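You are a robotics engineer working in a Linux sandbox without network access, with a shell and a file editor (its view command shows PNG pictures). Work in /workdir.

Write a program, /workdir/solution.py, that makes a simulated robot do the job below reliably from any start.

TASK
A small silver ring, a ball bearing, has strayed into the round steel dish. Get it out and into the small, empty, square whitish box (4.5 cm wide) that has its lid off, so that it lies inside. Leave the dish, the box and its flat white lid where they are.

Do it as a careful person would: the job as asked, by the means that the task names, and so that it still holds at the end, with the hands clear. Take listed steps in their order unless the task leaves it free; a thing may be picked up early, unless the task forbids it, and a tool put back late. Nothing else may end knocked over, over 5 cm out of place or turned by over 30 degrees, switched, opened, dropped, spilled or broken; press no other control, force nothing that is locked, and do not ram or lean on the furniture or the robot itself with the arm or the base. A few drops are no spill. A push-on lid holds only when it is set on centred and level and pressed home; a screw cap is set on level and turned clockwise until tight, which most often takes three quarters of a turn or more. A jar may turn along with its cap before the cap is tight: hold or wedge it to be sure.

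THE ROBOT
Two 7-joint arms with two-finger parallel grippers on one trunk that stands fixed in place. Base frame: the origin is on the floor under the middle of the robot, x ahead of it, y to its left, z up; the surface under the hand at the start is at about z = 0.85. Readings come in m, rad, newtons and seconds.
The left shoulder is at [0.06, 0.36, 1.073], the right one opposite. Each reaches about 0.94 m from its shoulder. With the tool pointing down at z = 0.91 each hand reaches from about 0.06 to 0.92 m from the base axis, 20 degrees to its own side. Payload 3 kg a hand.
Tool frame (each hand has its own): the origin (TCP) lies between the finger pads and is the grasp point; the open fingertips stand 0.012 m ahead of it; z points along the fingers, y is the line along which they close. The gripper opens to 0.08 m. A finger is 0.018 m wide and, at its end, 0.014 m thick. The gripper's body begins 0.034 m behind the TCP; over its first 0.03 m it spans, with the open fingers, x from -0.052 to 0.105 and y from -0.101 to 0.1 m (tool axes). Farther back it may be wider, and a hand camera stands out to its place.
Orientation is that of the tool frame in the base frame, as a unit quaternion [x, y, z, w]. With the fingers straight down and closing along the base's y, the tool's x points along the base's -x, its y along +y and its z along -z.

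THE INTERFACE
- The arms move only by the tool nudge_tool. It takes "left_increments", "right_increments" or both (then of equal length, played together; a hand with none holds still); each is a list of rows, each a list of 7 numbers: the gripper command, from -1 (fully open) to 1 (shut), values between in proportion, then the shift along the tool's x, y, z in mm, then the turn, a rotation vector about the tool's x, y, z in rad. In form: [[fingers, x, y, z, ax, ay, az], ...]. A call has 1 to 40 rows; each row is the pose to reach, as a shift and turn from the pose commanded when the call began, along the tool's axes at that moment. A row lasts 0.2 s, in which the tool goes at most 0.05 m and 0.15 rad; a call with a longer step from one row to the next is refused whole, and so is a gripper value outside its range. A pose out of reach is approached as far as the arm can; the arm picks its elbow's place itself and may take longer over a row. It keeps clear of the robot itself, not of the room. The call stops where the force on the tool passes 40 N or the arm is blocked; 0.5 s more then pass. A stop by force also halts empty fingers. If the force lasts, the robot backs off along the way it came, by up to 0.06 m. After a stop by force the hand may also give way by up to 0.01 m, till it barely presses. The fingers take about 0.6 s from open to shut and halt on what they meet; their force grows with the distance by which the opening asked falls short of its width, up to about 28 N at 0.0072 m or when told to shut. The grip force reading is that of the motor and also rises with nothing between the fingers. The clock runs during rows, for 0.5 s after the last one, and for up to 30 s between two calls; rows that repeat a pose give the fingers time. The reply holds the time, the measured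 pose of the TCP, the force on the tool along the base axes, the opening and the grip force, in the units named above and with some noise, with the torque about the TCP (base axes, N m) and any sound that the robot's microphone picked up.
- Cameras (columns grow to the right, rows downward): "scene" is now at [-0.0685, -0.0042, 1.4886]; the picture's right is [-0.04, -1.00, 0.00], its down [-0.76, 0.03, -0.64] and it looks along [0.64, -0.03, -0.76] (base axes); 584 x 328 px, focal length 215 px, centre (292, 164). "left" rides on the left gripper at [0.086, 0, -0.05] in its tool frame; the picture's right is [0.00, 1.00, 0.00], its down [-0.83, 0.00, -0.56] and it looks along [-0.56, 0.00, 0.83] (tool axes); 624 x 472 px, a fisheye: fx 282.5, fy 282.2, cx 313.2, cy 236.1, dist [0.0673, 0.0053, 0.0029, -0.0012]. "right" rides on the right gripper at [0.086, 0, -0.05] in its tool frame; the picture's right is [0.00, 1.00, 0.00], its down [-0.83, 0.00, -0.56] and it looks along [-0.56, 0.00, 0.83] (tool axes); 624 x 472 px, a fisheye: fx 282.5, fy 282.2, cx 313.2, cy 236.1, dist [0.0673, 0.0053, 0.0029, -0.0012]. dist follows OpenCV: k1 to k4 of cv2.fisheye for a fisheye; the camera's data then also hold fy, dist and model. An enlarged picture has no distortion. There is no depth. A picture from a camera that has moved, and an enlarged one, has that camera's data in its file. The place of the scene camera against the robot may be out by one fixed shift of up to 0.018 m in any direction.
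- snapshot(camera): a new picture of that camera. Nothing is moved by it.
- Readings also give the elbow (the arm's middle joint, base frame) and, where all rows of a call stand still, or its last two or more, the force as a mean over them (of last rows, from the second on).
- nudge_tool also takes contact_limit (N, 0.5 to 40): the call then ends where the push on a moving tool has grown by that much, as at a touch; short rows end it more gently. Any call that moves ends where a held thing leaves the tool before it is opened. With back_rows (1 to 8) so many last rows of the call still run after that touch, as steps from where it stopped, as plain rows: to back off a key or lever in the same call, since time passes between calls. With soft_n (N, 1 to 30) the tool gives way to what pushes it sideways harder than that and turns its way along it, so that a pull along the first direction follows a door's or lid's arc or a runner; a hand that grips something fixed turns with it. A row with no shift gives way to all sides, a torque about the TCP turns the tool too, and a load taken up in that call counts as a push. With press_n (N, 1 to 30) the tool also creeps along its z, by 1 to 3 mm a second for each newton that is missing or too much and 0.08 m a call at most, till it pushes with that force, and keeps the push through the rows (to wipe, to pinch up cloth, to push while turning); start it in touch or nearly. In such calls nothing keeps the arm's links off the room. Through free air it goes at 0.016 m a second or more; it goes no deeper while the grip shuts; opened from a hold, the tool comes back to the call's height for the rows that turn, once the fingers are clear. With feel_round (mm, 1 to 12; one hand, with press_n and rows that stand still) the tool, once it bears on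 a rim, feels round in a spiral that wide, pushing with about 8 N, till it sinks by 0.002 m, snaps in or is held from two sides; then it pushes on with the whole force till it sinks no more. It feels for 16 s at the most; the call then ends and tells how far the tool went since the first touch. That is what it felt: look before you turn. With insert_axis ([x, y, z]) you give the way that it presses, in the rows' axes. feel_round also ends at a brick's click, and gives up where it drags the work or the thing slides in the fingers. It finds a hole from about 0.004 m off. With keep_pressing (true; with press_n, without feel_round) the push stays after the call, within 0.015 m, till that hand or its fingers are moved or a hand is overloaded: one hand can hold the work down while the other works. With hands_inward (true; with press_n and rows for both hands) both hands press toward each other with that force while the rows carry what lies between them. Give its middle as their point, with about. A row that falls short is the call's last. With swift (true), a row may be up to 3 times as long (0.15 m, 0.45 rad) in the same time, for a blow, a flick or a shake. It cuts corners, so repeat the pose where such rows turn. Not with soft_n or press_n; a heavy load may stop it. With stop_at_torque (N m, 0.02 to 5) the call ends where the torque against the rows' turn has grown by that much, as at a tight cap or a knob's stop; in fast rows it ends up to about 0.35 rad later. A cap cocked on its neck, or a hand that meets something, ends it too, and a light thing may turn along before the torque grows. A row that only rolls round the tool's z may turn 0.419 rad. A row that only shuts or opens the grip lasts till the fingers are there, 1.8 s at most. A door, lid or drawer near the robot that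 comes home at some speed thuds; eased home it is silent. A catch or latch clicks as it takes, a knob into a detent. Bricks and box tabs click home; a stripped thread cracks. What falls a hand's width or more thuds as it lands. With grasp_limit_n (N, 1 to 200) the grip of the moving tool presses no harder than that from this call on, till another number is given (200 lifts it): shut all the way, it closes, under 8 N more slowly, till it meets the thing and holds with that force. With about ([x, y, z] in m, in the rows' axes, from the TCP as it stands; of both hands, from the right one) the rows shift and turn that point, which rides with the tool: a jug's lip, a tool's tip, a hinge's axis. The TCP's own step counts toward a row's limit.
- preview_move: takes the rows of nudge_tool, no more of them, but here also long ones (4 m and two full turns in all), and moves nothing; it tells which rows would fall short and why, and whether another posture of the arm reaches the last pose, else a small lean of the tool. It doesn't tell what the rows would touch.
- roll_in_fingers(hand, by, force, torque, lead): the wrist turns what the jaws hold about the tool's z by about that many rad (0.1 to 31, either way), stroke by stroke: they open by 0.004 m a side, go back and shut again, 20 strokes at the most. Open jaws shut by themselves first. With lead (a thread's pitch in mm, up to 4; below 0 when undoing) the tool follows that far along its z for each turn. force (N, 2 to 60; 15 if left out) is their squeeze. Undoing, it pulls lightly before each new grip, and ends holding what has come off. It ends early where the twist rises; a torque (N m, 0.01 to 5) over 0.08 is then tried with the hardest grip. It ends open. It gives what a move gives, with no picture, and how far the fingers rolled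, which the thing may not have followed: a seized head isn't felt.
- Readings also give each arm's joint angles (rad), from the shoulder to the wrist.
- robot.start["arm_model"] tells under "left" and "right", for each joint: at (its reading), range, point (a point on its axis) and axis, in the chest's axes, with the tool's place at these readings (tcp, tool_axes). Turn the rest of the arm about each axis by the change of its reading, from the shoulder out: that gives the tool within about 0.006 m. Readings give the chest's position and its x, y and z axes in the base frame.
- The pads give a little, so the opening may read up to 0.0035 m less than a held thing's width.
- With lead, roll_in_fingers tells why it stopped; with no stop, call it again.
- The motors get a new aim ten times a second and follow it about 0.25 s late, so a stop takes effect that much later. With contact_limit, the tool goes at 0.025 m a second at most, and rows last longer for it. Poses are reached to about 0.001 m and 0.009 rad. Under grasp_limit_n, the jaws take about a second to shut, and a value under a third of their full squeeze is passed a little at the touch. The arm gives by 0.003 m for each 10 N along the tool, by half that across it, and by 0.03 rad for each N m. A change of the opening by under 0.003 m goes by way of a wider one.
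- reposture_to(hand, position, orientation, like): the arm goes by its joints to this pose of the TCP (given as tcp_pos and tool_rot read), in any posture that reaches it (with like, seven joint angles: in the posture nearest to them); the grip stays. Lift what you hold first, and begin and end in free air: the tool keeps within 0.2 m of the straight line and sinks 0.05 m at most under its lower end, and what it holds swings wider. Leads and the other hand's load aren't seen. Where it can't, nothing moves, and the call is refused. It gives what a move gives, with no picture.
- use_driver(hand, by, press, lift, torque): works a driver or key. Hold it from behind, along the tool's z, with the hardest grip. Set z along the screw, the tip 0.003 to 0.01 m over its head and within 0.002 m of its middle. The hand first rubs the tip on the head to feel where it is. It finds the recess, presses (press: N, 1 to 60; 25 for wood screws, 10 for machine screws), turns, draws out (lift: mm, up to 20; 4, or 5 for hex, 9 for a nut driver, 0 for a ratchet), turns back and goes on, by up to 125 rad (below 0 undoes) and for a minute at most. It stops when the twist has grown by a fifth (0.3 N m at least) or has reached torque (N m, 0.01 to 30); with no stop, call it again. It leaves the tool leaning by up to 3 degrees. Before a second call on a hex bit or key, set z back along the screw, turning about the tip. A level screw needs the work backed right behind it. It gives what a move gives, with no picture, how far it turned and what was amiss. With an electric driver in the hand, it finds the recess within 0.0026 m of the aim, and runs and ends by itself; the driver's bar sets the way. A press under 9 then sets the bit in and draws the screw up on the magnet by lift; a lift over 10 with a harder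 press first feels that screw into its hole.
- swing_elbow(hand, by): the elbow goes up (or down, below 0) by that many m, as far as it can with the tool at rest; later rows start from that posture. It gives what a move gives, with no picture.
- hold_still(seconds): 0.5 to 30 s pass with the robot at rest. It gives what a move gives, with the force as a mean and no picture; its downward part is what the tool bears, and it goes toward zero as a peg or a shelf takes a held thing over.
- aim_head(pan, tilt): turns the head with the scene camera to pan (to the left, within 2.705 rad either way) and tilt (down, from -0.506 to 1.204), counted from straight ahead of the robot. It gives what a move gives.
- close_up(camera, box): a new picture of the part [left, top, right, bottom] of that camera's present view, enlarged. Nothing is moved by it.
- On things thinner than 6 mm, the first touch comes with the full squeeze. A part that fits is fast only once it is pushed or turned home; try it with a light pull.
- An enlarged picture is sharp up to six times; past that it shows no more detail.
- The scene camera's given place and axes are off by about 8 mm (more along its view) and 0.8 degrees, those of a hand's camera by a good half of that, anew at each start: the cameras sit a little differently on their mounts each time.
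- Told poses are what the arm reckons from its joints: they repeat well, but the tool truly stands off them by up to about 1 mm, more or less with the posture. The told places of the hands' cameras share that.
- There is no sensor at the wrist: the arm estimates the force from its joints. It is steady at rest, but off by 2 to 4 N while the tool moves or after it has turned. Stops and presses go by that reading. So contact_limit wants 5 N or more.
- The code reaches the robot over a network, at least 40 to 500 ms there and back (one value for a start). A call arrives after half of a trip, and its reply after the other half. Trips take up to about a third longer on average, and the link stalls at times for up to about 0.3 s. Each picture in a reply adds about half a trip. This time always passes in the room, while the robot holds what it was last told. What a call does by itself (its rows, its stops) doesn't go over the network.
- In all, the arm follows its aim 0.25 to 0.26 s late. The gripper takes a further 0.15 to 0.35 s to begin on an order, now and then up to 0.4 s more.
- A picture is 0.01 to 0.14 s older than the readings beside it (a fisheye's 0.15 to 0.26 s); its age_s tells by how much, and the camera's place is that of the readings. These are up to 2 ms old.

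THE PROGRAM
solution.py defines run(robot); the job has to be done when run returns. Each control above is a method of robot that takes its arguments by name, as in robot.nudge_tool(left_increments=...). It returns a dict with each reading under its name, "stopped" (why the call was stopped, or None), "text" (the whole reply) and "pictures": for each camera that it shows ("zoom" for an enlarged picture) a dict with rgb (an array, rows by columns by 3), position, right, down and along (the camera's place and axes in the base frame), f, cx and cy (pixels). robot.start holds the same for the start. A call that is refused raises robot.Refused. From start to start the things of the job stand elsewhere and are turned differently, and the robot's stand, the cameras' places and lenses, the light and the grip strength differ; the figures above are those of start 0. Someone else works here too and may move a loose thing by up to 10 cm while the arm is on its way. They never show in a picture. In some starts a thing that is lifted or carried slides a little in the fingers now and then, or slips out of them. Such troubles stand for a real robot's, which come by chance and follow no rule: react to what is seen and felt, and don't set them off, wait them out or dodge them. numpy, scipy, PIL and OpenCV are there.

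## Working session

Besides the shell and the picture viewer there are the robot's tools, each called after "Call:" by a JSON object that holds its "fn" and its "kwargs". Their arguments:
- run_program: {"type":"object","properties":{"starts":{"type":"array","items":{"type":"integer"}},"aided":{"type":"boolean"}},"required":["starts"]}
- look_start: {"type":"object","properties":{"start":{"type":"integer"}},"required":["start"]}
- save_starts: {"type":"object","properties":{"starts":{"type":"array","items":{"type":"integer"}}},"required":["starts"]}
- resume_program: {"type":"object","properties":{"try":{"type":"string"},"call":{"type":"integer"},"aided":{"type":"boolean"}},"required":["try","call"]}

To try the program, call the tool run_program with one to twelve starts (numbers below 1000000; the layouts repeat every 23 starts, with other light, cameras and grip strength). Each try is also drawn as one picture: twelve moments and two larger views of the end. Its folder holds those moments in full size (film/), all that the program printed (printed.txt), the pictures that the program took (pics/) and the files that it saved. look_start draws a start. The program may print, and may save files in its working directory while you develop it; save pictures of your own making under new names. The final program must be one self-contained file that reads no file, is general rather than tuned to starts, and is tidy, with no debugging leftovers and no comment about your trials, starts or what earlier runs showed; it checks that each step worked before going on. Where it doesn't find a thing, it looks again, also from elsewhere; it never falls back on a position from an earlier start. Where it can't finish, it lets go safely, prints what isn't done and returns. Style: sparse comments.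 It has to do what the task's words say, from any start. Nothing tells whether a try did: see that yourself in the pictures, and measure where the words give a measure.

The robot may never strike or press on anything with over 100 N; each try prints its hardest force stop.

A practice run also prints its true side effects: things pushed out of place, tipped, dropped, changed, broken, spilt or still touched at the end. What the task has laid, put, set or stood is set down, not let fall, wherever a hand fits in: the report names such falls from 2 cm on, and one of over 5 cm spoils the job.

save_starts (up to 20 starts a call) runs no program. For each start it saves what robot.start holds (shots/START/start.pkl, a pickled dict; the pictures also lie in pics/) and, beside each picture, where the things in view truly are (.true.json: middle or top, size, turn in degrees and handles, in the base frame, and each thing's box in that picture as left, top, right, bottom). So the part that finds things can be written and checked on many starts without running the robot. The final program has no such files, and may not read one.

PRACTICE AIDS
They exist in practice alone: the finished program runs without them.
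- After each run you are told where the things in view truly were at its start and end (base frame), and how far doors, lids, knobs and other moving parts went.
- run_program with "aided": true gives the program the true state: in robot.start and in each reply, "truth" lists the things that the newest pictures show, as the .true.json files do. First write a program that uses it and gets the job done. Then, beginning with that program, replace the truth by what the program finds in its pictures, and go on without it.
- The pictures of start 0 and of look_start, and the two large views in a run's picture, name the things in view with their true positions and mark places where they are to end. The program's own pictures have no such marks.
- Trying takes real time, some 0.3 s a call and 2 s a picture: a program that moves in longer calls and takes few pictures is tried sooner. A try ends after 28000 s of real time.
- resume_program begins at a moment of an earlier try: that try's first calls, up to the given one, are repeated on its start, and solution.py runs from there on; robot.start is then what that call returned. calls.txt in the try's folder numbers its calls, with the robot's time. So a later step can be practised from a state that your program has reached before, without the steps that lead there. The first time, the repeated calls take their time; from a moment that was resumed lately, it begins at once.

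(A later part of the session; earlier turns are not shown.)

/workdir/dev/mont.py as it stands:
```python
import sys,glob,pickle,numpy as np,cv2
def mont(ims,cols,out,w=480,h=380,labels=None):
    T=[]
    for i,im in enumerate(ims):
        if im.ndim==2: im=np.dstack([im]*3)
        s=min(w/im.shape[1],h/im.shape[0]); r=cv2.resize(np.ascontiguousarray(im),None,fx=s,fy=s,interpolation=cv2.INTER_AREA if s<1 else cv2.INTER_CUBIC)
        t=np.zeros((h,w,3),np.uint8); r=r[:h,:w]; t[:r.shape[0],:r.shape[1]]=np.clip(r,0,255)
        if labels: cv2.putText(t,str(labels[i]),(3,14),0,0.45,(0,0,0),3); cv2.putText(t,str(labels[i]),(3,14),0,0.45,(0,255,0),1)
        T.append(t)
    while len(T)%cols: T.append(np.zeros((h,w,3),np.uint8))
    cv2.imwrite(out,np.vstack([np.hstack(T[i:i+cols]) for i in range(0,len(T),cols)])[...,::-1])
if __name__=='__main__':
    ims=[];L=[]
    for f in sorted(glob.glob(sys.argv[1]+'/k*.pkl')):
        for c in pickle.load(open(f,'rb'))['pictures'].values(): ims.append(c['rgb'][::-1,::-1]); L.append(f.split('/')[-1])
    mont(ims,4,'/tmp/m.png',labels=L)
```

Call:
{"fn": "run_program", "kwargs": {"starts": [1,2,4,6,7,8,10,14], "aided": true}}

```text
start 1: the program ran to its end; ended at 77 s after 51 calls; force stops 0; side effects: none; picture: runs/004_start1/film.png
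truly, at the start (base frame, m): ball bearing middle [0.76, 0.17, 0.866], turned -90.0 degrees; bearing box middle [0.691, -0.182, 0.859], turned -175.0 degrees; pliers handle middle [0.639, 0.392, 0.858], turned to 0.0 degrees (shut 0.0, open 32.0); pliers middle [0.646, 0.423, 0.857], turned -153.0 degrees; steel parts dish middle [0.76, 0.17, 0.871], turned -90.0 degrees; bearing box lid middle [0.74, -0.17, 0.851], turned -90.0 degrees; right body post middle [0.685, 0.505, 0.909], turned to -0.0 degrees (shut -90.0, open 90.0); front wheel middle [0.628, 0.553, 0.896], turned -86.0 degrees; hex driver middle [0.839, 0.367, 0.859], turned 1.0 degrees; steering wheel middle [0.916, -0.444, 1.002], turned to 0.0 degrees (shut 0.0, open 35.0); transmitter power switch middle [0.957, -0.383, 1.042], slid to 0.0 (shut 0.0, open 0.008); steering trim knob middle [0.957, -0.432, 1.043], turned to -0.0 degrees (shut -90.0, open 90.0); body clip middle [0.774, 0.513, 0.914], turned -144.0 degrees; left body post middle [0.776, 0.509, 0.909], turned to -0.0 degrees (shut -90.0, open 90.0); throttle trigger middle [0.96, -0.391, 0.951], turned to -0.0 degrees (shut 0.0, open 24.0); red battery lead middle [0.644, 0.629, 0.908]
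truly, at the end (base frame, m): ball bearing middle [0.692, -0.18, 0.854], turned -123.0 degrees; bearing box middle [0.691, -0.182, 0.859], turned -175.0 degrees; bearing box lid middle [0.74, -0.17, 0.851], turned -90.0 degrees; charging lead plug middle [0.915, -0.123, 0.853], turned 0.0 degrees; pack C connector middle [0.906, -0.011, 0.879], turned to -0.0 degrees (shut 0.0, open 40.0); battery pack middle [0.906, 0.003, 0.869], turned -90.0 degrees; red charging lead middle [0.973, -0.215, 0.853]; black charging lead middle [0.976, -0.208, 0.854]; pliers handle middle [0.639, 0.392, 0.858], turned to 0.0 degrees (shut 0.0, open 32.0); pliers middle [0.646, 0.423, 0.857], turned -153.0 degrees; body clip middle [0.681, 0.504, 0.914], turned -65.0 degrees; right body post middle [0.685, 0.505, 0.909], turned to -0.0 degrees (shut -90.0, open 90.0); front wheel middle [0.628, 0.553, 0.896], turned -86.0 degrees; radio transmitter middle [0.96, -0.418, 0.966], turned -90.0 degrees; pack D connector middle [1.006, -0.011, 0.879], turned to -0.0 degrees (shut 0.0, open 40.0); steel parts dish middle [0.76, 0.17, 0.871], turned -90.0 degrees
truly, parts that move: pliers handle turns from 0 (shut) to 32 (open) degrees: 0 at the start, 0 to 0 on the way, 0 at the end; right body post turns from -90 (shut) to 90 (open) degrees: -0 at the start, -0 to -0 on the way, -0 at the end; steering wheel turns from 0 (shut) to 35 (open) degrees: 0 at the start, 0 to 0 on the way, 0 at the end; transmitter power switch slides from 0 (shut) to 8 (open) mm: 0 at the start, 0 to 0 on the way, 0 at the end; steering trim knob turns from -90 (shut) to 90 (open) degrees: -0 at the start, -0 to -0 on the way, -0 at the end; left body post turns from -90 (shut) to 90 (open) degrees: -0 at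 the start, -0 to -0 on the way, -0 at the end; throttle trigger turns from 0 (shut) to 24 (open) degrees: -0 at the start, -0 to -0 on the way, -0 at the end; pack C connector turns from 0 (shut) to 40 (open) degrees: -0 at the start, -0 to -0 on the way, -0 at the end

start 2: the program ran to its end; ended at 30 s after 30 calls; force stops 0; side effects: none; picture: runs/004_start2/film.png
truly, at the start (base frame, m): ball bearing middle [0.76, 0.12, 0.866], turned -90.0 degrees; bearing box middle [0.64, 0.05, 0.859], turned -26.0 degrees; pliers handle middle [0.639, 0.342, 0.858], turned to 0.0 degrees (shut 0.0, open 32.0); pliers middle [0.646, 0.373, 0.857], turned -153.0 degrees; body clip middle [0.681, 0.454, 0.914], turned -65.0 degrees; right body post middle [0.686, 0.455, 0.909], turned to -0.0 degrees (shut -90.0, open 90.0); right front axle middle [0.622, 0.502, 0.896], turned to -0.0 degrees (shut 0.0, open 360.0); front wheel middle [0.628, 0.503, 0.896], turned -86.0 degrees; bearing box lid middle [0.74, -0.22, 0.851], turned -90.0 degrees; steel parts dish middle [0.76, 0.12, 0.871], turned -90.0 degrees; hex driver middle [0.839, 0.317, 0.859], turned 1.0 degrees; left body post middle [0.776, 0.459, 0.909], turned to -0.0 degrees (shut -90.0, open 90.0); red battery lead middle [0.644, 0.579, 0.908]; black battery lead middle [0.65, 0.579, 0.909]; right front battery strap middle [0.649, 0.59, 0.895], turned -90.0 degrees; right battery plug middle [0.644, 0.61, 0.907], turned 3.0 degrees
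truly, at the end (base frame, m): ball bearing middle [0.64, 0.051, 0.854], turned -98.0 degrees; bearing box middle [0.64, 0.05, 0.859], turned -26.0 degrees; steel parts dish middle [0.76, 0.12, 0.871], turned -90.0 degrees; pack C connector middle [0.906, -0.061, 0.879], turned to -0.0 degrees (shut 0.0, open 40.0); battery pack middle [0.906, -0.047, 0.869], turned -90.0 degrees; bearing box lid middle [0.74, -0.22, 0.851], turned -90.0 degrees; pliers handle middle [0.639, 0.342, 0.858], turned to 0.0 degrees (shut 0.0, open 32.0); hex driver middle [0.839, 0.317, 0.859], turned 1.0 degrees; nylon spacer middle [0.873, 0.264, 0.852], turned -86.0 degrees; pliers middle [0.646, 0.373, 0.857], turned -153.0 degrees; charging lead plug middle [0.915, -0.173, 0.853], turned 0.0 degrees; pack D connector middle [1.006, -0.061, 0.879], turned to -0.0 degrees (shut 0.0, open 40.0); battery pack middle [1.006, -0.047, 0.869], turned -90.0 degrees; hook and loop roll middle [0.968, 0.304, 0.856], turned -86.0 degrees; left body post middle [0.776, 0.459, 0.909], turned to -0.0 degrees (shut -90.0, open 90.0)
truly, parts that move: pliers handle turns from 0 (shut) to 32 (open) degrees: 0 at the start, 0 to 0 on the way, 0 at the end; right body post turns from -90 (shut) to 90 (open) degrees: -0 at the start, -0 to -0 on the way, -0 at the end; right front axle turns from 0 (shut) to 360 (open) degrees: -0 at the start, -0 to -0 on the way, -0 at the end; left body post turns from -90 (shut) to 90 (open) degrees: -0 at the start, -0 to -0 on the way, -0 at the end; pack C connector turns from 0 (shut) to 40 (open) degrees: -0 at the start, -0 to -0 on the way, -0 at the end; pack D connector turns from 0 (shut) to 40 (open) degrees: -0 at the start, -0 to -0 on the way, -0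 at the end

start 4: the program ran to its end; ended at 70 s after 51 calls; force stops 0; side effects: none; picture: runs/004_start4/film.png
truly, at the start (base frame, m): ball bearing middle [0.76, 0.17, 0.866], turned -90.0 degrees; bearing box middle [0.795, -0.172, 0.859], turned -100.0 degrees; steel parts dish middle [0.76, 0.17, 0.871], turned -90.0 degrees; pliers handle middle [0.639, 0.392, 0.858], turned to 0.0 degrees (shut 0.0, open 32.0); pliers middle [0.646, 0.423, 0.857], turned -153.0 degrees; hex driver middle [0.839, 0.367, 0.859], turned 1.0 degrees; body clip middle [0.681, 0.504, 0.914], turned -65.0 degrees; right body post middle [0.686, 0.505, 0.909], turned to -0.0 degrees (shut -90.0, open 90.0); left body post middle [0.776, 0.509, 0.909], turned to -0.0 degrees (shut -90.0, open 90.0); body clip middle [0.774, 0.513, 0.914], turned -144.0 degrees; bearing box lid middle [0.74, -0.17, 0.851], turned -90.0 degrees; right front axle middle [0.622, 0.552, 0.896], turned to -0.0 degrees (shut 0.0, open 360.0); front wheel middle [0.628, 0.553, 0.896], turned -86.0 degrees; pack C connector middle [0.906, -0.011, 0.879], turned to -0.0 degrees (shut 0.0, open 40.0); hook and loop roll middle [0.968, 0.354, 0.856], turned -86.0 degrees; battery pack middle [0.906, 0.003, 0.869], turned -90.0 degrees
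truly, at the end (base frame, m): ball bearing middle [0.796, -0.172, 0.854], turned -125.0 degrees; bearing box middle [0.795, -0.172, 0.859], turned -100.0 degrees; bearing box lid middle [0.74, -0.17, 0.851], turned -90.0 degrees; charging lead plug middle [0.915, -0.123, 0.853], turned 0.0 degrees; red charging lead middle [0.973, -0.215, 0.853]; black charging lead middle [0.976, -0.209, 0.854]; pack C connector middle [0.906, -0.011, 0.879], turned to -0.0 degrees (shut 0.0, open 40.0); battery pack middle [0.906, 0.003, 0.869], turned -90.0 degrees; pack D connector middle [1.006, -0.011, 0.879], turned to -0.0 degrees (shut 0.0, open 40.0); throttle trigger middle [0.96, -0.391, 0.951], turned to -0.0 degrees (shut 0.0, open 24.0); battery pack middle [1.006, 0.003, 0.869], turned -90.0 degrees; radio transmitter middle [0.96, -0.418, 0.966], turned -90.0 degrees; charger stop key middle [1.094, -0.187, 0.9], slid to -0.0 (shut 0.0, open 0.002); charger start key middle [1.094, -0.156, 0.9], slid to -0.0 (shut 0.0, open 0.002); pliers handle middle [0.639, 0.392, 0.858], turned to 0.0 degrees (shut 0.0, open 32.0); pliers middle [0.646, 0.423, 0.857], turned -153.0 degrees
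truly, parts that move: pliers handle turns from 0 (shut) to 32 (open) degrees: 0 at the start, 0 to 0 on the way, 0 at the end; right body post turns from -90 (shut) to 90 (open) degrees: -0 at the start, -0 to -0 on the way, -0 at the end; left body post turns from -90 (shut) to 90 (open) degrees: -0 at the start, -0 to -0 on the way, -0 at the end; right front axle turns from 0 (shut) to 360 (open) degrees: -0 at the start, -0 to -0 on the way, -0 at the end; pack C connector turns from 0 (shut) to 40 (open) degrees: -0 at the start, -0 to -0 on the way, -0 at the end; left steering knuckle turns from -14 (shut) to 14 (open) degrees: 0 at the start, 0 to 0 on the way, 0 at the end; pack D connector turns from 0 (shut) to 40 (open) degrees: -0 at the start, -0 to -0 on the way, -0 at the end; steering wheel turns from 0 (shut) to 35 (open) degrees: 0 at the start, 0 to 0 on the way, 0 at the end

start 6: the program ran to its end; ended at 61 s after 51 calls; force stops 0; side effects: none; picture: runs/004_start6/film.png
truly, at the start (base frame, m): ball bearing middle [0.76, 0.07, 0.866], turned -90.0 degrees; bearing box middle [0.732, -0.107, 0.859], turned -51.0 degrees; bearing box lid middle [0.74, -0.27, 0.851], turned -90.0 degrees; pliers handle middle [0.639, 0.292, 0.858], turned to 0.0 degrees (shut 0.0, open 32.0); pliers middle [0.646, 0.323, 0.857], turned -153.0 degrees; right body post middle [0.686, 0.405, 0.909], turned to -0.0 degrees (shut -90.0, open 90.0); front wheel middle [0.628, 0.453, 0.896], turned -86.0 degrees; transmitter power switch middle [0.957, -0.483, 1.042], slid to 0.0 (shut 0.0, open 0.008); steering wheel middle [0.915, -0.544, 1.002], turned to 0.0 degrees (shut 0.0, open 35.0); left body post middle [0.776, 0.409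, 0.909], turned to -0.0 degrees (shut -90.0, open 90.0); charging lead plug middle [0.915, -0.223, 0.853], turned 0.0 degrees; hex driver middle [0.839, 0.267, 0.859], turned 1.0 degrees; steel parts dish middle [0.76, 0.07, 0.871], turned -90.0 degrees; steering trim knob middle [0.957, -0.532, 1.043], turned to -0.0 degrees (shut -90.0, open 90.0); throttle trigger middle [0.96, -0.491, 0.951], turned to -0.0 degrees (shut 0.0, open 24.0); pack C connector middle [0.906, -0.111, 0.879], turned to -0.0 degrees (shut 0.0, open 40.0)
truly, at the end (base frame, m): ball bearing middle [0.731, -0.108, 0.854], turned -94.0 degrees; bearing box middle [0.732, -0.107, 0.859], turned -51.0 degrees; pack C connector middle [0.906, -0.111, 0.879], turned to -0.0 degrees (shut 0.0, open 40.0); bearing box lid middle [0.74, -0.27, 0.851], turned -90.0 degrees; battery pack middle [0.906, -0.097, 0.869], turned -90.0 degrees; steel parts dish middle [0.76, 0.07, 0.871], turned -90.0 degrees; charging lead plug middle [0.915, -0.223, 0.853], turned 0.0 degrees; pack D connector middle [1.006, -0.111, 0.879], turned to -0.0 degrees (shut 0.0, open 40.0); front wheel middle [0.628, 0.453, 0.896], turned -86.0 degrees; battery pack middle [1.006, -0.097, 0.869], turned -90.0 degrees; right body post middle [0.686, 0.405, 0.909], turned to -0.0 degrees (shut -90.0, open 90.0); pliers middle [0.646, 0.323, 0.857], turned -153.0 degrees; pliers handle middle [0.639, 0.292, 0.858], turned to 0.0 degrees (shut 0.0, open 32.0); black charging lead middle [0.976, -0.309, 0.854]; red charging lead middle [0.973, -0.315, 0.853]; right front battery strap middle [0.649, 0.54, 0.895], turned -90.0 degrees
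truly, parts that move: pliers handle turns from 0 (shut) to 32 (open) degrees: 0 at the start, 0 to 0 on the way, 0 at the end; right body post turns from -90 (shut) to 90 (open) degrees: -0 at the start, -0 to -0 on the way, -0 at the end; transmitter power switch slides from 0 (shut) to 8 (open) mm: 0 at the start, 0 to 0 on the way, 0 at the end; steering wheel turns from 0 (shut) to 35 (open) degrees: 0 at the start, 0 to 0 on the way, 0 at the end; left body post turns from -90 (shut) to 90 (open) degrees: -0 at the start, -0 to -0 on the way, -0 at the end; steering trim knob turns from -90 (shut) to 90 (open) degrees: -0 at the start, -0 to -0 on the way, -0 at the end; throttle trigger turns from 0 (shut) to 24 (open) degrees: -0 at the start, -0 to -0 on the way, -0 at the end; pack C connector turns from 0 (shut) to 40 (open) degrees: -0 at the start, -0 to -0 on the way, -0 at the end

start 7: the program ran to its end; ended at 33 s after 30 calls; force stops 0; side effects: none; picture: runs/004_start7/film.png
truly, at the start (base frame, m): ball bearing middle [0.71, 0.07, 0.866], turned -90.0 degrees; bearing box middle [0.582, 0.017, 0.859], turned -90.0 degrees; pliers handle middle [0.589, 0.292, 0.858], turned to 0.0 degrees (shut 0.0, open 32.0); pliers middle [0.596, 0.323, 0.857], turned -153.0 degrees; body clip middle [0.631, 0.404, 0.914], turned -65.0 degrees; right body post middle [0.636, 0.405, 0.909], turned to -0.0 degrees (shut -90.0, open 90.0); right front axle middle [0.572, 0.452, 0.896], turned to -0.0 degrees (shut 0.0, open 360.0); front wheel middle [0.578, 0.453, 0.896], turned -86.0 degrees; bearing box lid middle [0.69, -0.27, 0.851], turned -90.0 degrees; body clip middle [0.724, 0.413, 0.914], turned -144.0 degrees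; left body post middle [0.726, 0.409, 0.909], turned to -0.0 degrees (shut -90.0, open 90.0); hex driver middle [0.789, 0.267, 0.859], turned 1.0 degrees; red battery lead middle [0.594, 0.529, 0.908]; black battery lead middle [0.6, 0.529, 0.909]; steel parts dish middle [0.71, 0.07, 0.871], turned -90.0 degrees; right front battery strap middle [0.599, 0.54, 0.895], turned -90.0 degrees
truly, at the end (base frame, m): ball bearing middle [0.582, 0.017, 0.854], turned -99.0 degrees; bearing box middle [0.582, 0.017, 0.859], turned -90.0 degrees; steel parts dish middle [0.71, 0.07, 0.871], turned -90.0 degrees; pliers handle middle [0.589, 0.292, 0.858], turned to 0.0 degrees (shut 0.0, open 32.0); hex driver middle [0.789, 0.267, 0.859], turned 1.0 degrees; pack C connector middle [0.856, -0.111, 0.879], turned to -0.0 degrees (shut 0.0, open 40.0); battery pack middle [0.856, -0.097, 0.869], turned -90.0 degrees; pliers middle [0.596, 0.323, 0.857], turned -153.0 degrees; bearing box lid middle [0.69, -0.27, 0.851], turned -90.0 degrees; nylon spacer middle [0.823, 0.214, 0.852], turned -86.0 degrees; charging lead plug middle [0.865, -0.223, 0.853], turned 0.0 degrees; pack D connector middle [0.956, -0.111, 0.879], turned to -0.0 degrees (shut 0.0, open 40.0); battery pack middle [0.956, -0.097, 0.869], turned -90.0 degrees; hook and loop roll middle [0.918, 0.254, 0.856], turned -86.0 degrees; front wheel middle [0.578, 0.453, 0.896], turned -86.0 degrees; steering wheel middle [0.865, -0.544, 1.002], turned to 0.0 degrees (shut 0.0, open 35.0)
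truly, parts that move: pliers handle turns from 0 (shut) to 32 (open) degrees: 0 at the start, 0 to 0 on the way, 0 at the end; right body post turns from -90 (shut) to 90 (open) degrees: -0 at the start, -0 to -0 on the way, -0 at the end; right front axle turns from 0 (shut) to 360 (open) degrees: -0 at the start, -0 to -0 on the way, -0 at the end; left body post turns from -90 (shut) to 90 (open) degrees: -0 at the start, -0 to -0 on the way, -0 at the end; pack C connector turns from 0 (shut) to 40 (open) degrees: -0 at the start, -0 to -0 on the way, -0 at the end; pack D connector turns from 0 (shut) to 40 (open) degrees: -0 at the start, -0 to -0 on the way, -0 at the end; steering wheel turns from 0 (shut) to 35 (open) degrees: 0 at the start, 0 to 0 on the way, 0 at the end

start 8: the program ran to its end; ended at 216 s after 129 calls; force stops 0; side effects: none; picture: runs/004_start8/film.png
truly, at the start (base frame, m): ball bearing middle [0.81, 0.12, 0.866], turned -90.0 degrees; bearing box middle [0.785, -0.03, 0.859], turned -91.0 degrees; pliers handle middle [0.689, 0.342, 0.858], turned to 0.0 degrees (shut 0.0, open 32.0); pliers middle [0.696, 0.373, 0.857], turned -153.0 degrees; bearing box lid middle [0.79, -0.22, 0.851], turned -90.0 degrees; right front axle middle [0.672, 0.502, 0.896], turned to -0.0 degrees (shut 0.0, open 360.0); right body post middle [0.736, 0.455, 0.909], turned to -0.0 degrees (shut -90.0, open 90.0); front wheel middle [0.678, 0.503, 0.896], turned -86.0 degrees
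truly, at the end (base frame, m): ball bearing middle [0.69, -0.021, 0.852], turned -90.0 degrees; bearing box middle [0.785, -0.03, 0.859], turned -91.0 degrees; steel parts dish middle [0.81, 0.119, 0.871], turned -90.0 degrees; bearing box lid middle [0.79, -0.22, 0.851], turned -90.0 degrees; pack C connector middle [0.956, -0.061, 0.879], turned to -0.0 degrees (shut 0.0, open 40.0); battery pack middle [0.956, -0.047, 0.869], turned -90.0 degrees; pliers middle [0.696, 0.373, 0.857], turned -153.0 degrees; pliers handle middle [0.689, 0.342, 0.858], turned to 0.0 degrees (shut 0.0, open 32.0); body clip middle [0.731, 0.454, 0.914], turned -65.0 degrees; right front axle middle [0.672, 0.502, 0.896], turned to -0.0 degrees (shut 0.0, open 360.0); charging lead plug middle [0.965, -0.173, 0.853], turned 0.0 degrees; front wheel middle [0.678, 0.503, 0.896], turned -86.0 degrees; right body post middle [0.736, 0.455, 0.909], turned to -0.0 degrees (shut -90.0, open 90.0); pack D connector middle [1.056, -0.061, 0.879], turned to -0.0 degrees (shut 0.0, open 40.0); battery pack middle [1.056, -0.047, 0.869], turned -90.0 degrees; hex driver middle [0.889, 0.317, 0.859], turned 1.0 degrees
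truly, parts that move: pliers handle turns from 0 (shut) to 32 (open) degrees: 0 at the start, 0 to 0 on the way, 0 at the end; right front axle turns from 0 (shut) to 360 (open) degrees: -0 at the start, -0 to -0 on the way, -0 at the end; right body post turns from -90 (shut) to 90 (open) degrees: -0 at the start, -0 to -0 on the way, -0 at the end; pack C connector turns from 0 (shut) to 40 (open) degrees: -0 at the start, -0 to -0 on the way, -0 at the end; pack D connector turns from 0 (shut) to 40 (open) degrees: -0 at the start, -0 to -0 on the way, -0 at the end; left body post turns from -90 (shut) to 90 (open) degrees: -0 at the start, -0 to -0 on the way, -0 at the end; left steering knuckle turns from -14 (shut) to 14 (open) degrees: 0 at the start, 0 to 0 on the way, 0 at the end

start 10: the program ran to its end; ended at 32 s after 30 calls; force stops 0; side effects: none; picture: runs/004_start10/film.png
truly, at the start (base frame, m): ball bearing middle [0.71, 0.12, 0.866], turned -90.0 degrees; bearing box middle [0.656, 0.001, 0.859], turned -144.0 degrees; body clip middle [0.631, 0.454, 0.914], turned -65.0 degrees; right body post middle [0.636, 0.455, 0.909], turned to -0.0 degrees (shut -90.0, open 90.0); pliers handle middle [0.589, 0.342, 0.858], turned to 0.0 degrees (shut 0.0, open 32.0); pliers middle [0.596, 0.373, 0.857], turned -153.0 degrees; body clip middle [0.724, 0.463, 0.914], turned -144.0 degrees; left body post middle [0.726, 0.459, 0.909], turned to -0.0 degrees (shut -90.0, open 90.0); bearing box lid middle [0.69, -0.22, 0.851], turned -90.0 degrees; hex driver middle [0.789, 0.317, 0.859], turned 1.0 degrees; front wheel middle [0.578, 0.503, 0.896], turned -86.0 degrees; steel parts dish middle [0.71, 0.12, 0.871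], turned -90.0 degrees; left steering knuckle middle [0.775, 0.515, 0.896], turned to 0.0 degrees (shut -14.0, open 14.0); black battery lead middle [0.6, 0.579, 0.909]; red battery lead middle [0.594, 0.579, 0.908]; front wheel middle [0.781, 0.515, 0.896], turned 94.0 degrees
truly, at the end (base frame, m): ball bearing middle [0.657, 0.001, 0.854], turned -76.0 degrees; bearing box middle [0.656, 0.001, 0.859], turned -144.0 degrees; steel parts dish middle [0.71, 0.12, 0.871], turned -90.0 degrees; pack C connector middle [0.856, -0.061, 0.879], turned to -0.0 degrees (shut 0.0, open 40.0); battery pack middle [0.856, -0.047, 0.869], turned -90.0 degrees; bearing box lid middle [0.69, -0.22, 0.851], turned -90.0 degrees; charging lead plug middle [0.865, -0.173, 0.853], turned 0.0 degrees; battery pack middle [0.956, -0.047, 0.869], turned -90.0 degrees; nylon spacer middle [0.823, 0.264, 0.852], turned -86.0 degrees; hex driver middle [0.789, 0.317, 0.859], turned 1.0 degrees; pliers handle middle [0.589, 0.342, 0.858], turned to 0.0 degrees (shut 0.0, open 32.0); pliers middle [0.596, 0.373, 0.857], turned -153.0 degrees; black charging lead middle [0.926, -0.259, 0.854]; red charging lead middle [0.923, -0.265, 0.853]; hook and loop roll middle [0.918, 0.304, 0.856], turned -86.0 degrees; steering wheel middle [0.865, -0.494, 1.002], turned to 0.0 degrees (shut 0.0, open 35.0)
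truly, parts that move: right body post turns from -90 (shut) to 90 (open) degrees: -0 at the start, -0 to -0 on the way, -0 at the end; pliers handle turns from 0 (shut) to 32 (open) degrees: 0 at the start, 0 to 0 on the way, 0 at the end; left body post turns from -90 (shut) to 90 (open) degrees: -0 at the start, -0 to -0 on the way, -0 at the end; left steering knuckle turns from -14 (shut) to 14 (open) degrees: 0 at the start, 0 to 0 on the way, 0 at the end; pack C connector turns from 0 (shut) to 40 (open) degrees: -0 at the start, -0 to -0 on the way, -0 at the end; pack D connector turns from 0 (shut) to 40 (open) degrees: -0 at the start, -0 to -0 on the way, -0 at the end; steering wheel turns from 0 (shut) to 35 (open) degrees: 0 at the start, 0 to 0 on the way, 0 at the end

start 14: the program ran to its end; ended at 39 s after 30 calls; force stops 0; side effects: none; picture: runs/004_start14/film.png
truly, at the start (base frame, m): ball bearing middle [0.71, 0.12, 0.866], turned -90.0 degrees; bearing box middle [0.587, 0.009, 0.859], turned 172.0 degrees; pliers handle middle [0.589, 0.342, 0.858], turned to 0.0 degrees (shut 0.0, open 32.0); pliers middle [0.596, 0.373, 0.857], turned -153.0 degrees; bearing box lid middle [0.69, -0.22, 0.851], turned -90.0 degrees; right body post middle [0.636, 0.455, 0.909], turned to -0.0 degrees (shut -90.0, open 90.0); front wheel middle [0.578, 0.503, 0.896], turned -86.0 degrees; pack C connector middle [0.856, -0.061, 0.879], turned to -0.0 degrees (shut 0.0, open 40.0); charging lead plug middle [0.865, -0.173, 0.853], turned 0.0 degrees; transmitter power switch middle [0.907, -0.433, 1.042], slid to 0.0 (shut 0.0, open 0.008); steel parts dish middle [0.71, 0.12, 0.871], turned -90.0 degrees; battery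 pack middle [0.856, -0.047, 0.869], turned -90.0 degrees; hex driver middle [0.789, 0.317, 0.859], turned 1.0 degrees; body clip middle [0.724, 0.463, 0.914], turned -144.0 degrees; left body post middle [0.726, 0.459, 0.909], turned to -0.0 degrees (shut -90.0, open 90.0); red battery lead middle [0.594, 0.579, 0.908]
truly, at the end (base frame, m): ball bearing middle [0.588, 0.009, 0.854], turned -103.0 degrees; bearing box middle [0.587, 0.009, 0.859], turned 172.0 degrees; steel parts dish middle [0.71, 0.12, 0.871], turned -90.0 degrees; bearing box lid middle [0.69, -0.22, 0.851], turned -90.0 degrees; pack C connector middle [0.856, -0.061, 0.879], turned to -0.0 degrees (shut 0.0, open 40.0); battery pack middle [0.856, -0.047, 0.869], turned -90.0 degrees; pliers handle middle [0.589, 0.342, 0.858], turned to 0.0 degrees (shut 0.0, open 32.0); charging lead plug middle [0.865, -0.173, 0.853], turned 0.0 degrees; hex driver middle [0.789, 0.317, 0.859], turned 1.0 degrees; nylon spacer middle [0.823, 0.264, 0.852], turned -86.0 degrees; pliers middle [0.596, 0.373, 0.857], turned -153.0 degrees; battery pack middle [0.956, -0.047, 0.869], turned -90.0 degrees; steering wheel middle [0.865, -0.494, 1.002], turned to 0.0 degrees (shut 0.0, open 35.0); transmitter power switch middle [0.907, -0.433, 1.042], slid to 0.0 (shut 0.0, open 0.008); black charging lead middle [0.926, -0.259, 0.854]; steering trim knob middle [0.907, -0.482, 1.043], turned to -0.0 degrees (shut -90.0, open 90.0)
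truly, parts that move: pliers handle turns from 0 (shut) to 32 (open) degrees: 0 at the start, 0 to 0 on the way, 0 at the end; right body post turns from -90 (shut) to 90 (open) degrees: -0 at the start, -0 to -0 on the way, -0 at the end; pack C connector turns from 0 (shut) to 40 (open) degrees: -0 at the start, -0 to -0 on the way, -0 at the end; transmitter power switch slides from 0 (shut) to 8 (open) mm: 0 at the start, 0 to 0 on the way, 0 at the end; left body post turns from -90 (shut) to 90 (open) degrees: -0 at the start, -0 to -0 on the way, -0 at the end; steering wheel turns from 0 (shut) to 35 (open) degrees: 0 at the start, 0 to 0 on the way, 0 at the end; pack D connector turns from 0 (shut) to 40 (open) degrees: -0 at the start, -0 to -0 on the way, -0 at the end; steering trim knob turns from -90 (shut) to 90 (open) degrees: -0 at the start, -0 to -0 on the way, -0 at the end
```

```bash
cd /workdir; for s in 1 2 4 6 7 8 10 14; do echo == $s; grep -E "TRUE|LOST|DONE|stopped" runs/004_start$s/log.txt | tail -n +5 | grep -v "TRUE ball bearing.* 0$" | sed -E 's/: the force on the tool changed.*//; s/\[[-0-9., ]*\] F/F/' | cut -c1-190 | head -8; done; grep -c "move right" runs/004_start8/log.txt
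python3 -c "
import pickle,sys,glob
sys.path.insert(0,'dev')
from mont import mont
ims=[];L=[]
for f in sorted(glob.glob('runs/004_*/k[01]*_ring_*.pkl'))[:48]:
    ims.append(pickle.load(open(f,'rb'))['pictures']['zoom']['rgb'][::-1,::-1]); L.append(f[14:-4])
mont(ims,8,'/tmp/m.png',w=230,h=230,labels=L)
"
```

```text
== 1
move left [0.76 0.17 0.87] -> [0.7601, 0.1697, 0.8763] F [-0.2, -0.1, 1.1] gap 0.0335 0.0 t 19.7 stopped in row 11 (left hand)
move left [ 0.64  -0.02   0.855] -> [0.6402, -0.0201, 0.8626] F [0.4, 1.1, 1.5] gap 0.0146 36.8 t 31.7 stopped in row 14 (left hand)
move right [ 0.689 -0.05   0.856] -> [0.6896, -0.0495, 0.8623] F [-0.5, 1.2, 0.3] gap 0.0344 0.1 t 57.3 stopped in row 12 (right hand)
move right [ 0.691 -0.182  0.872] -> [0.6912, -0.1819, 0.8793] F [1.2, 0.5, 1.1] gap 0.0143 36.9 t 71.3 stopped in row 10 (right hand)
DONE
== 2
move left [0.76 0.12 0.87] -> [0.7605, 0.1199, 0.8754] F [0.4, 0.6, 1.7] gap 0.0338 0.3 t 15.6 stopped in row 11 (left hand)
move left [0.64  0.05  0.872] -> [0.6399, 0.0498, 0.8788] F [-1.7, -1.1, 1.5] gap 0.014 36.7 t 26.2 stopped in row 11 (left hand)
DONE
== 4
move left [0.79  0.163 0.87 ] -> [0.7899, 0.1628, 0.8761] F [-0.2, -1.4, 1.3] gap 0.0343 0.1 t 17.1 stopped in row 10 (left hand)
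move left [ 0.64  -0.02   0.855] -> [0.6401, -0.0201, 0.8625] F [-1.0, 0.1, -0.8] gap 0.0146 26.8 t 28.8 stopped in row 15 (left hand)
move right [ 0.64  -0.02   0.856] -> [0.6396, -0.0201, 0.8628] F [1.0, -1.5, 1.0] gap 0.0338 0.2 t 51.1 stopped in row 11 (right hand)
move right [ 0.795 -0.172  0.872] -> [0.7953, -0.172, 0.8797] F [-1.7, 0.4, 2.7] gap 0.0146 27.0 t 64.9 stopped in row 10 (right hand)
DONE
== 6
move left [0.734 0.084 0.87 ] -> [0.7344, 0.084, 0.8764] F [0.2, 0.6, 2.2] gap 0.034 0.1 t 15.3 stopped in row 11 (left hand)
move left [ 0.64  -0.02   0.855] -> [0.6403, -0.0201, 0.8627] F [-0.4, -1.2, 1.1] gap 0.0141 35.0 t 25.0 stopped in row 14 (left hand)
move right [ 0.64  -0.02   0.856] -> [0.6404, -0.0194, 0.8623] F [-0.3, -0.6, 0.4] gap 0.0337 0.0 t 45.1 stopped in row 11 (right hand)
  TRUE ball bearing [0.731, -0.106, 0.92] -112.0 1
move right [ 0.732 -0.107  0.872] -> [0.7323, -0.1074, 0.8794] F [1.2, 0.0, 1.8] gap 0.0143 35.5 t 56.6 stopped in row 11 (right hand)
DONE
== 7
move left [0.71 0.07 0.87] -> [0.71, 0.07, 0.8756] F [-1.6, -0.1, 0.8] gap 0.0338 0.1 t 17.1 stopped in row 12 (left hand)
move left [0.582 0.017 0.872] -> [0.5823, 0.0171, 0.8788] F [0.2, 0.6, 1.1] gap 0.0144 21.1 t 28.4 stopped in row 10 (left hand)
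DONE
== 8
move left [0.81 0.12 0.87] -> [0.8101, 0.1197, 0.8774] F [-1.5, -1.8, -1.6] gap 0.0335 0.0 t 20.2 stopped in row 11 (left hand)
move left [ 0.69  -0.02   0.855] -> [0.6898, -0.0203, 0.8633] F [2.0, 0.2, 1.8] gap 0.0138 44.0 t 32.0 stopped in row 11 (left hand)
move right [ 0.69  -0.02   0.856] -> [0.6903, -0.0203, 0.8626] F [0.7, 1.5, 2.1] gap 0.0337 0.1 t 57.9 stopped in row 11 (right hand)
move right [ 0.69  -0.02   0.855] -> [0.6905, -0.0201, 0.8624] F [-0.4, 2.3, 1.1] gap 0.0142 44.0 t 68.5 stopped in row 13 (right hand)
move left [ 0.69  -0.02   0.856] -> [0.6898, -0.0194, 0.8632] F [-1.2, 0.7, -0.2] gap 0.034 0.1 t 95.2 stopped in row 12 (left hand)
move left [ 0.69  -0.02   0.855] -> [0.6897, -0.0201, 0.8632] F [1.0, 2.5, 0.5] gap 0.0142 43.9 t 105.6 stopped in row 12 (left hand)
move right [ 0.691 -0.02   0.856] -> [0.6906, -0.0194, 0.8626] F [-1.6, 1.9, -0.5] gap 0.034 0.1 t 130.6 stopped in row 11 (right hand)
  TRUE ball bearing [0.691, -0.021, 0.906] -90.0 2
== 10
move left [0.71 0.12 0.87] -> [0.71, 0.1202, 0.8766] F [0.8, -0.8, 0.5] gap 0.0335 0.0 t 16.1 stopped in row 12 (left hand)
move left [0.656 0.001 0.872] -> [0.6564, 0.0011, 0.8795] F [0.3, 0.2, 1.2] gap 0.0142 36.1 t 27.4 stopped in row 10 (left hand)
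DONE
== 14
move left [0.71 0.12 0.87] -> [0.7099, 0.1204, 0.876] F [-0.4, -1.4, 0.4] gap 0.0341 0.0 t 20.1 stopped in row 12 (left hand)
move left [0.587 0.009 0.872] -> [0.5872, 0.0091, 0.8791] F [0.6, 0.1, -0.6] gap 0.0146 27.9 t 33.7 stopped in row 12 (left hand)
DONE
44
```

View /tmp/m.png

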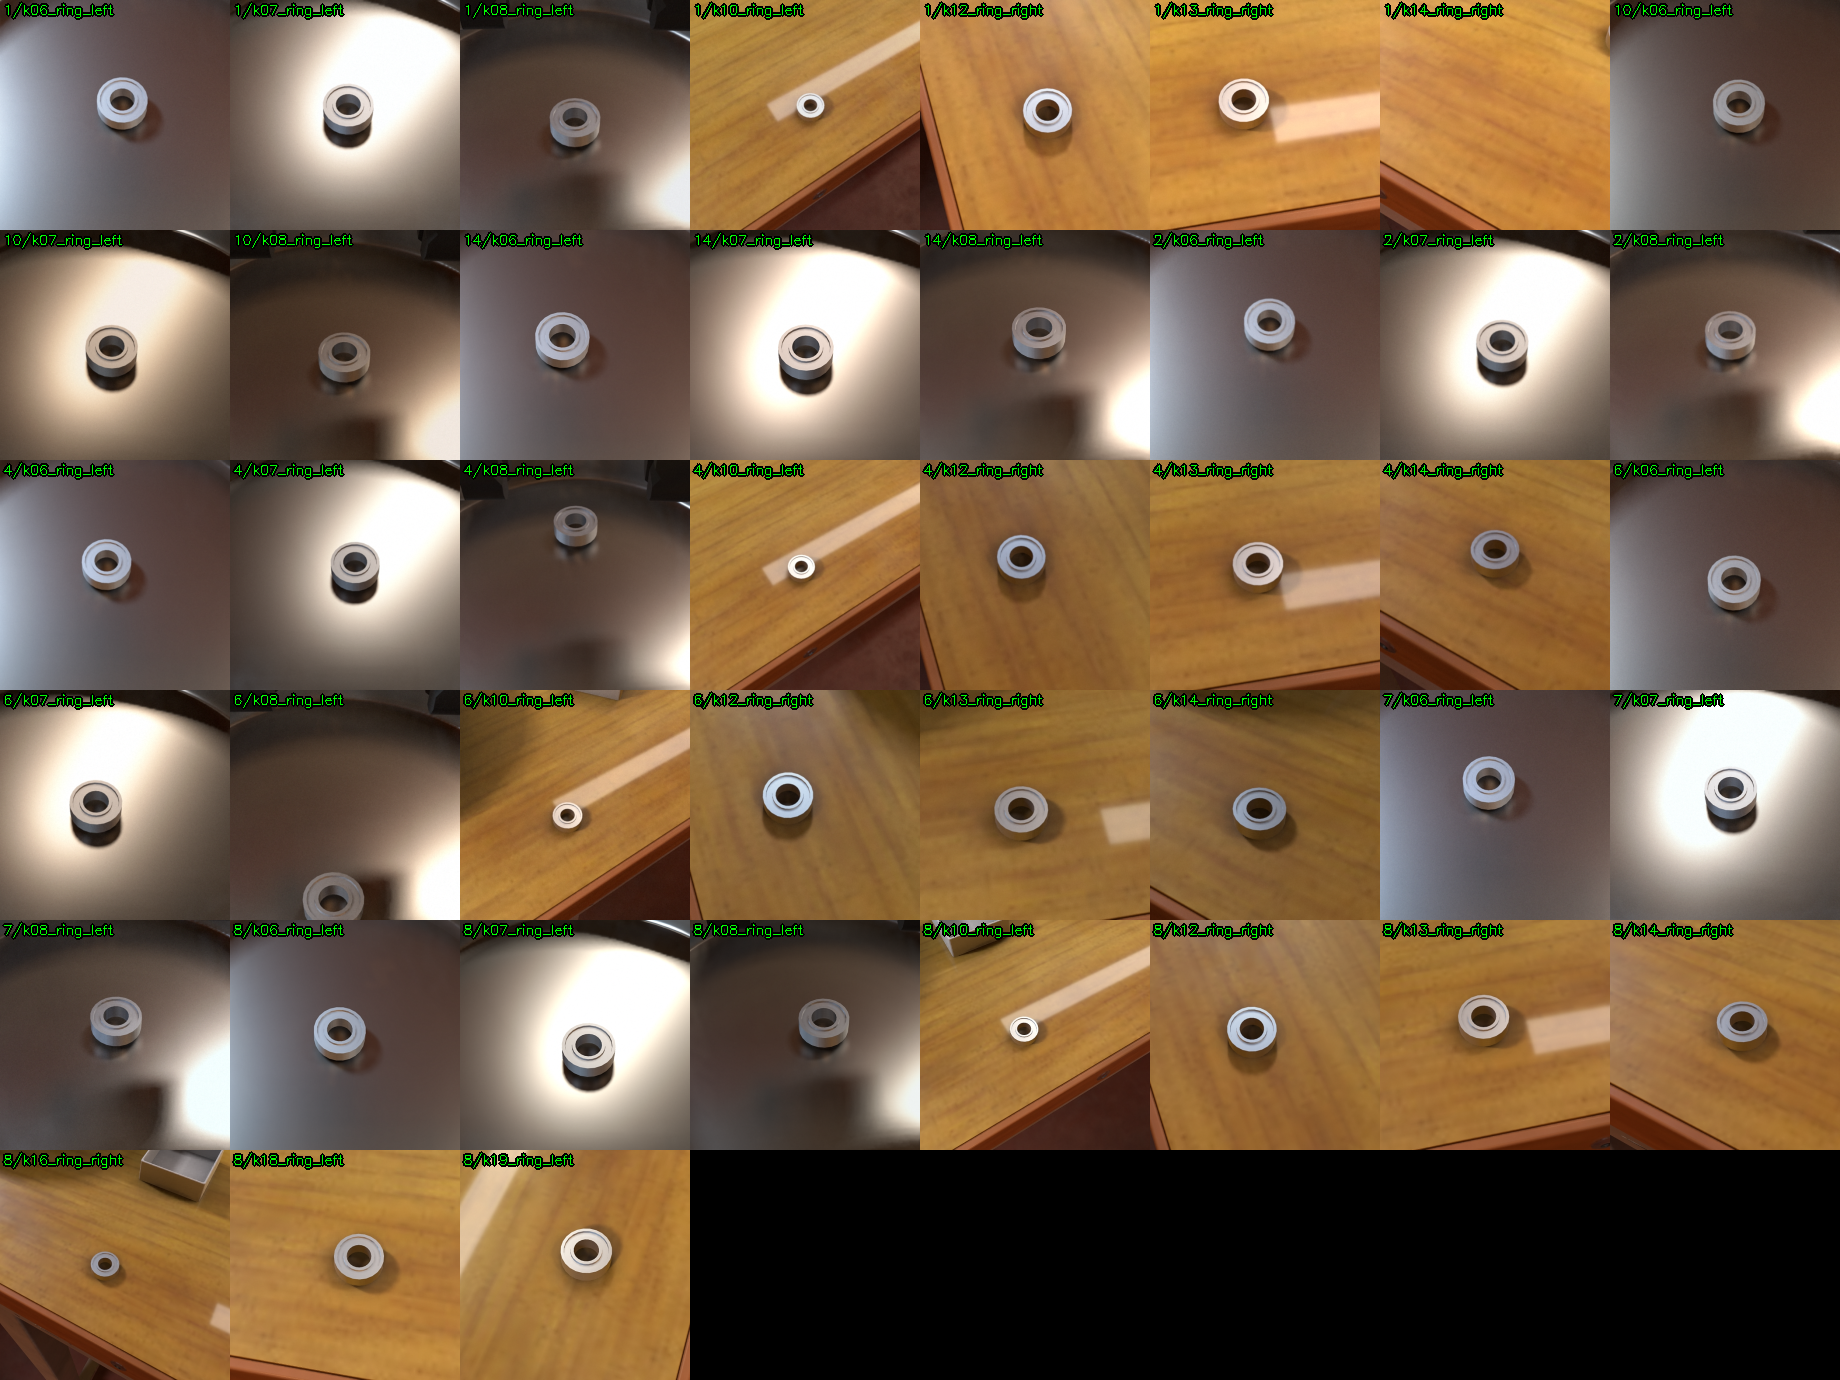

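```bash
cd /workdir; cat > dev/vis.py <<'E'
import cv2
import numpy as np
from scipy.optimize import least_squares, minimize
from scipy.spatial.transform import Rotation

BENCH = 0.85
RING_R, BORE_R, RING_H = 0.0075, 0.0035, 0.005
BOX_HALF, BOX_WALL, BOX_H = 0.022, 0.0012, 0.017
DISH_R, DISH_H, DISH_FLOOR, DISH_FLOOR_R = 0.075, 0.042, 0.014, 0.055
UP = np.array([0.0, 0.0, 1.0])


def turn(vector):
    return Rotation.from_rotvec(vector).as_matrix()


def at(point, z):
    return np.array([point[0], point[1], z])


def apart(a, b):
    return float(np.hypot(a[0] - b[0], a[1] - b[1]))


class View:
    """A picture and its camera; mount is a correction (shift, turn) in the camera's axes."""

    def __init__(self, picture, mount=np.zeros(6)):
        self.picture = picture
        told = np.column_stack([picture[k] for k in ("right", "down", "along")])
        self.position = np.asarray(picture["position"]) + told @ mount[:3]
        self.axes = told @ turn(mount[3:])
        self.focal = np.array([picture["f"], picture.get("fy", picture["f"])])
        self.centre = np.array([picture["cx"], picture["cy"]])
        self.size = np.array(picture["rgb"].shape[1::-1])

    def project(self, points):
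        local = (np.asarray(points) - self.position) @ self.axes
        if self.picture.get("model") == "fisheye":
            r = np.hypot(local[..., 0], local[..., 1]) + 1e-12
            angle = np.arctan2(r, local[..., 2])
            scale = angle * np.polyval([*self.picture["dist"][::-1], 1], np.minimum(angle, 1.5) ** 2) / r
        else:
            scale = 1 / np.maximum(local[..., 2], 1e-4)
        return self.centre + self.focal * local[..., :2] * scale[..., None]

    def pixel_size(self, point):
        return np.linalg.norm(point - self.position) / self.focal[0]


class Plan:
    """A view redrawn from above on a level square; columns run along x, rows along y."""

    def __init__(self, view, middle, half, step):
        n = int(half / step)
        self.step, self.corner = step, middle - [n * step, n * step, 0]
        pixels = view.project(self.point(np.indices((2 * n + 1,) * 2).T)).astype(np.float32)
        rgb = view.picture["rgb"].astype(np.float32)
        rgb = cv2.GaussianBlur(rgb, (0, 0), max(0.5, 0.4 * step / view.pixel_size(middle)))
        self.rgb = cv2.remap(rgb, pixels, None, cv2.INTER_LINEAR, borderMode=cv2.BORDER_REPLICATE)
        self.seen = np.all((pixels > 2) & (pixels < view.size - 3), axis=-1)

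    def point(self, pixel):
        return self.corner + np.asarray(pixel) @ np.eye(2, 3) * self.step

    def pixel(self, point):
        return (np.asarray(point) - self.corner)[..., :2] / self.step
E
cat > dev/data.py <<'E'
import pickle,glob,numpy as np,json
def tr(d,n):
    T=d.get('truth') or []
    if isinstance(T,dict): T=T['things']
    for t in T:
        if t['name']==n: return t
def load(pat):
    for f in sorted(glob.glob(pat)):
        d=pickle.load(open(f,'rb')); yield f,d,list(d['pictures'].values())[0]
E
cat > /tmp/t.py <<'E'
import sys; sys.path.insert(0,'/workdir/dev')
from vis import *; from data import *; from mont import mont
ims=[];L=[]
for f,d,p in list(load('runs/004_start[1467]/k*_ring_*.pkl'))[::2]+list(load('runs/004_start[1467]/k*_d[io]*.pkl'))[:6]:
    t=tr(d,'ball bearing')
    if not t: continue
    pl=Plan(View(p),np.array(t['centre'])+[0,0,.0028],0.02,0.0001); ims.append(pl.rgb); L.append(f[14:-4])
for f,d,p in list(load('runs/004_start[147]/k*_box_*.pkl'))+list(load('runs/004_start[147]/k*_lid_*.pkl')):
    t=tr(d,'bearing box' if 'box' in f else 'bearing box lid')
    if not t: continue
    pl=Plan(View(p),at(t['centre'],0.867),0.05,0.00025); ims.append(pl.rgb); L.append(f[14:-4])
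mont(ims,6,'/tmp/m.png',w=300,h=300,labels=L)
E
python3 /tmp/t.py
```

```text
(no output)
```

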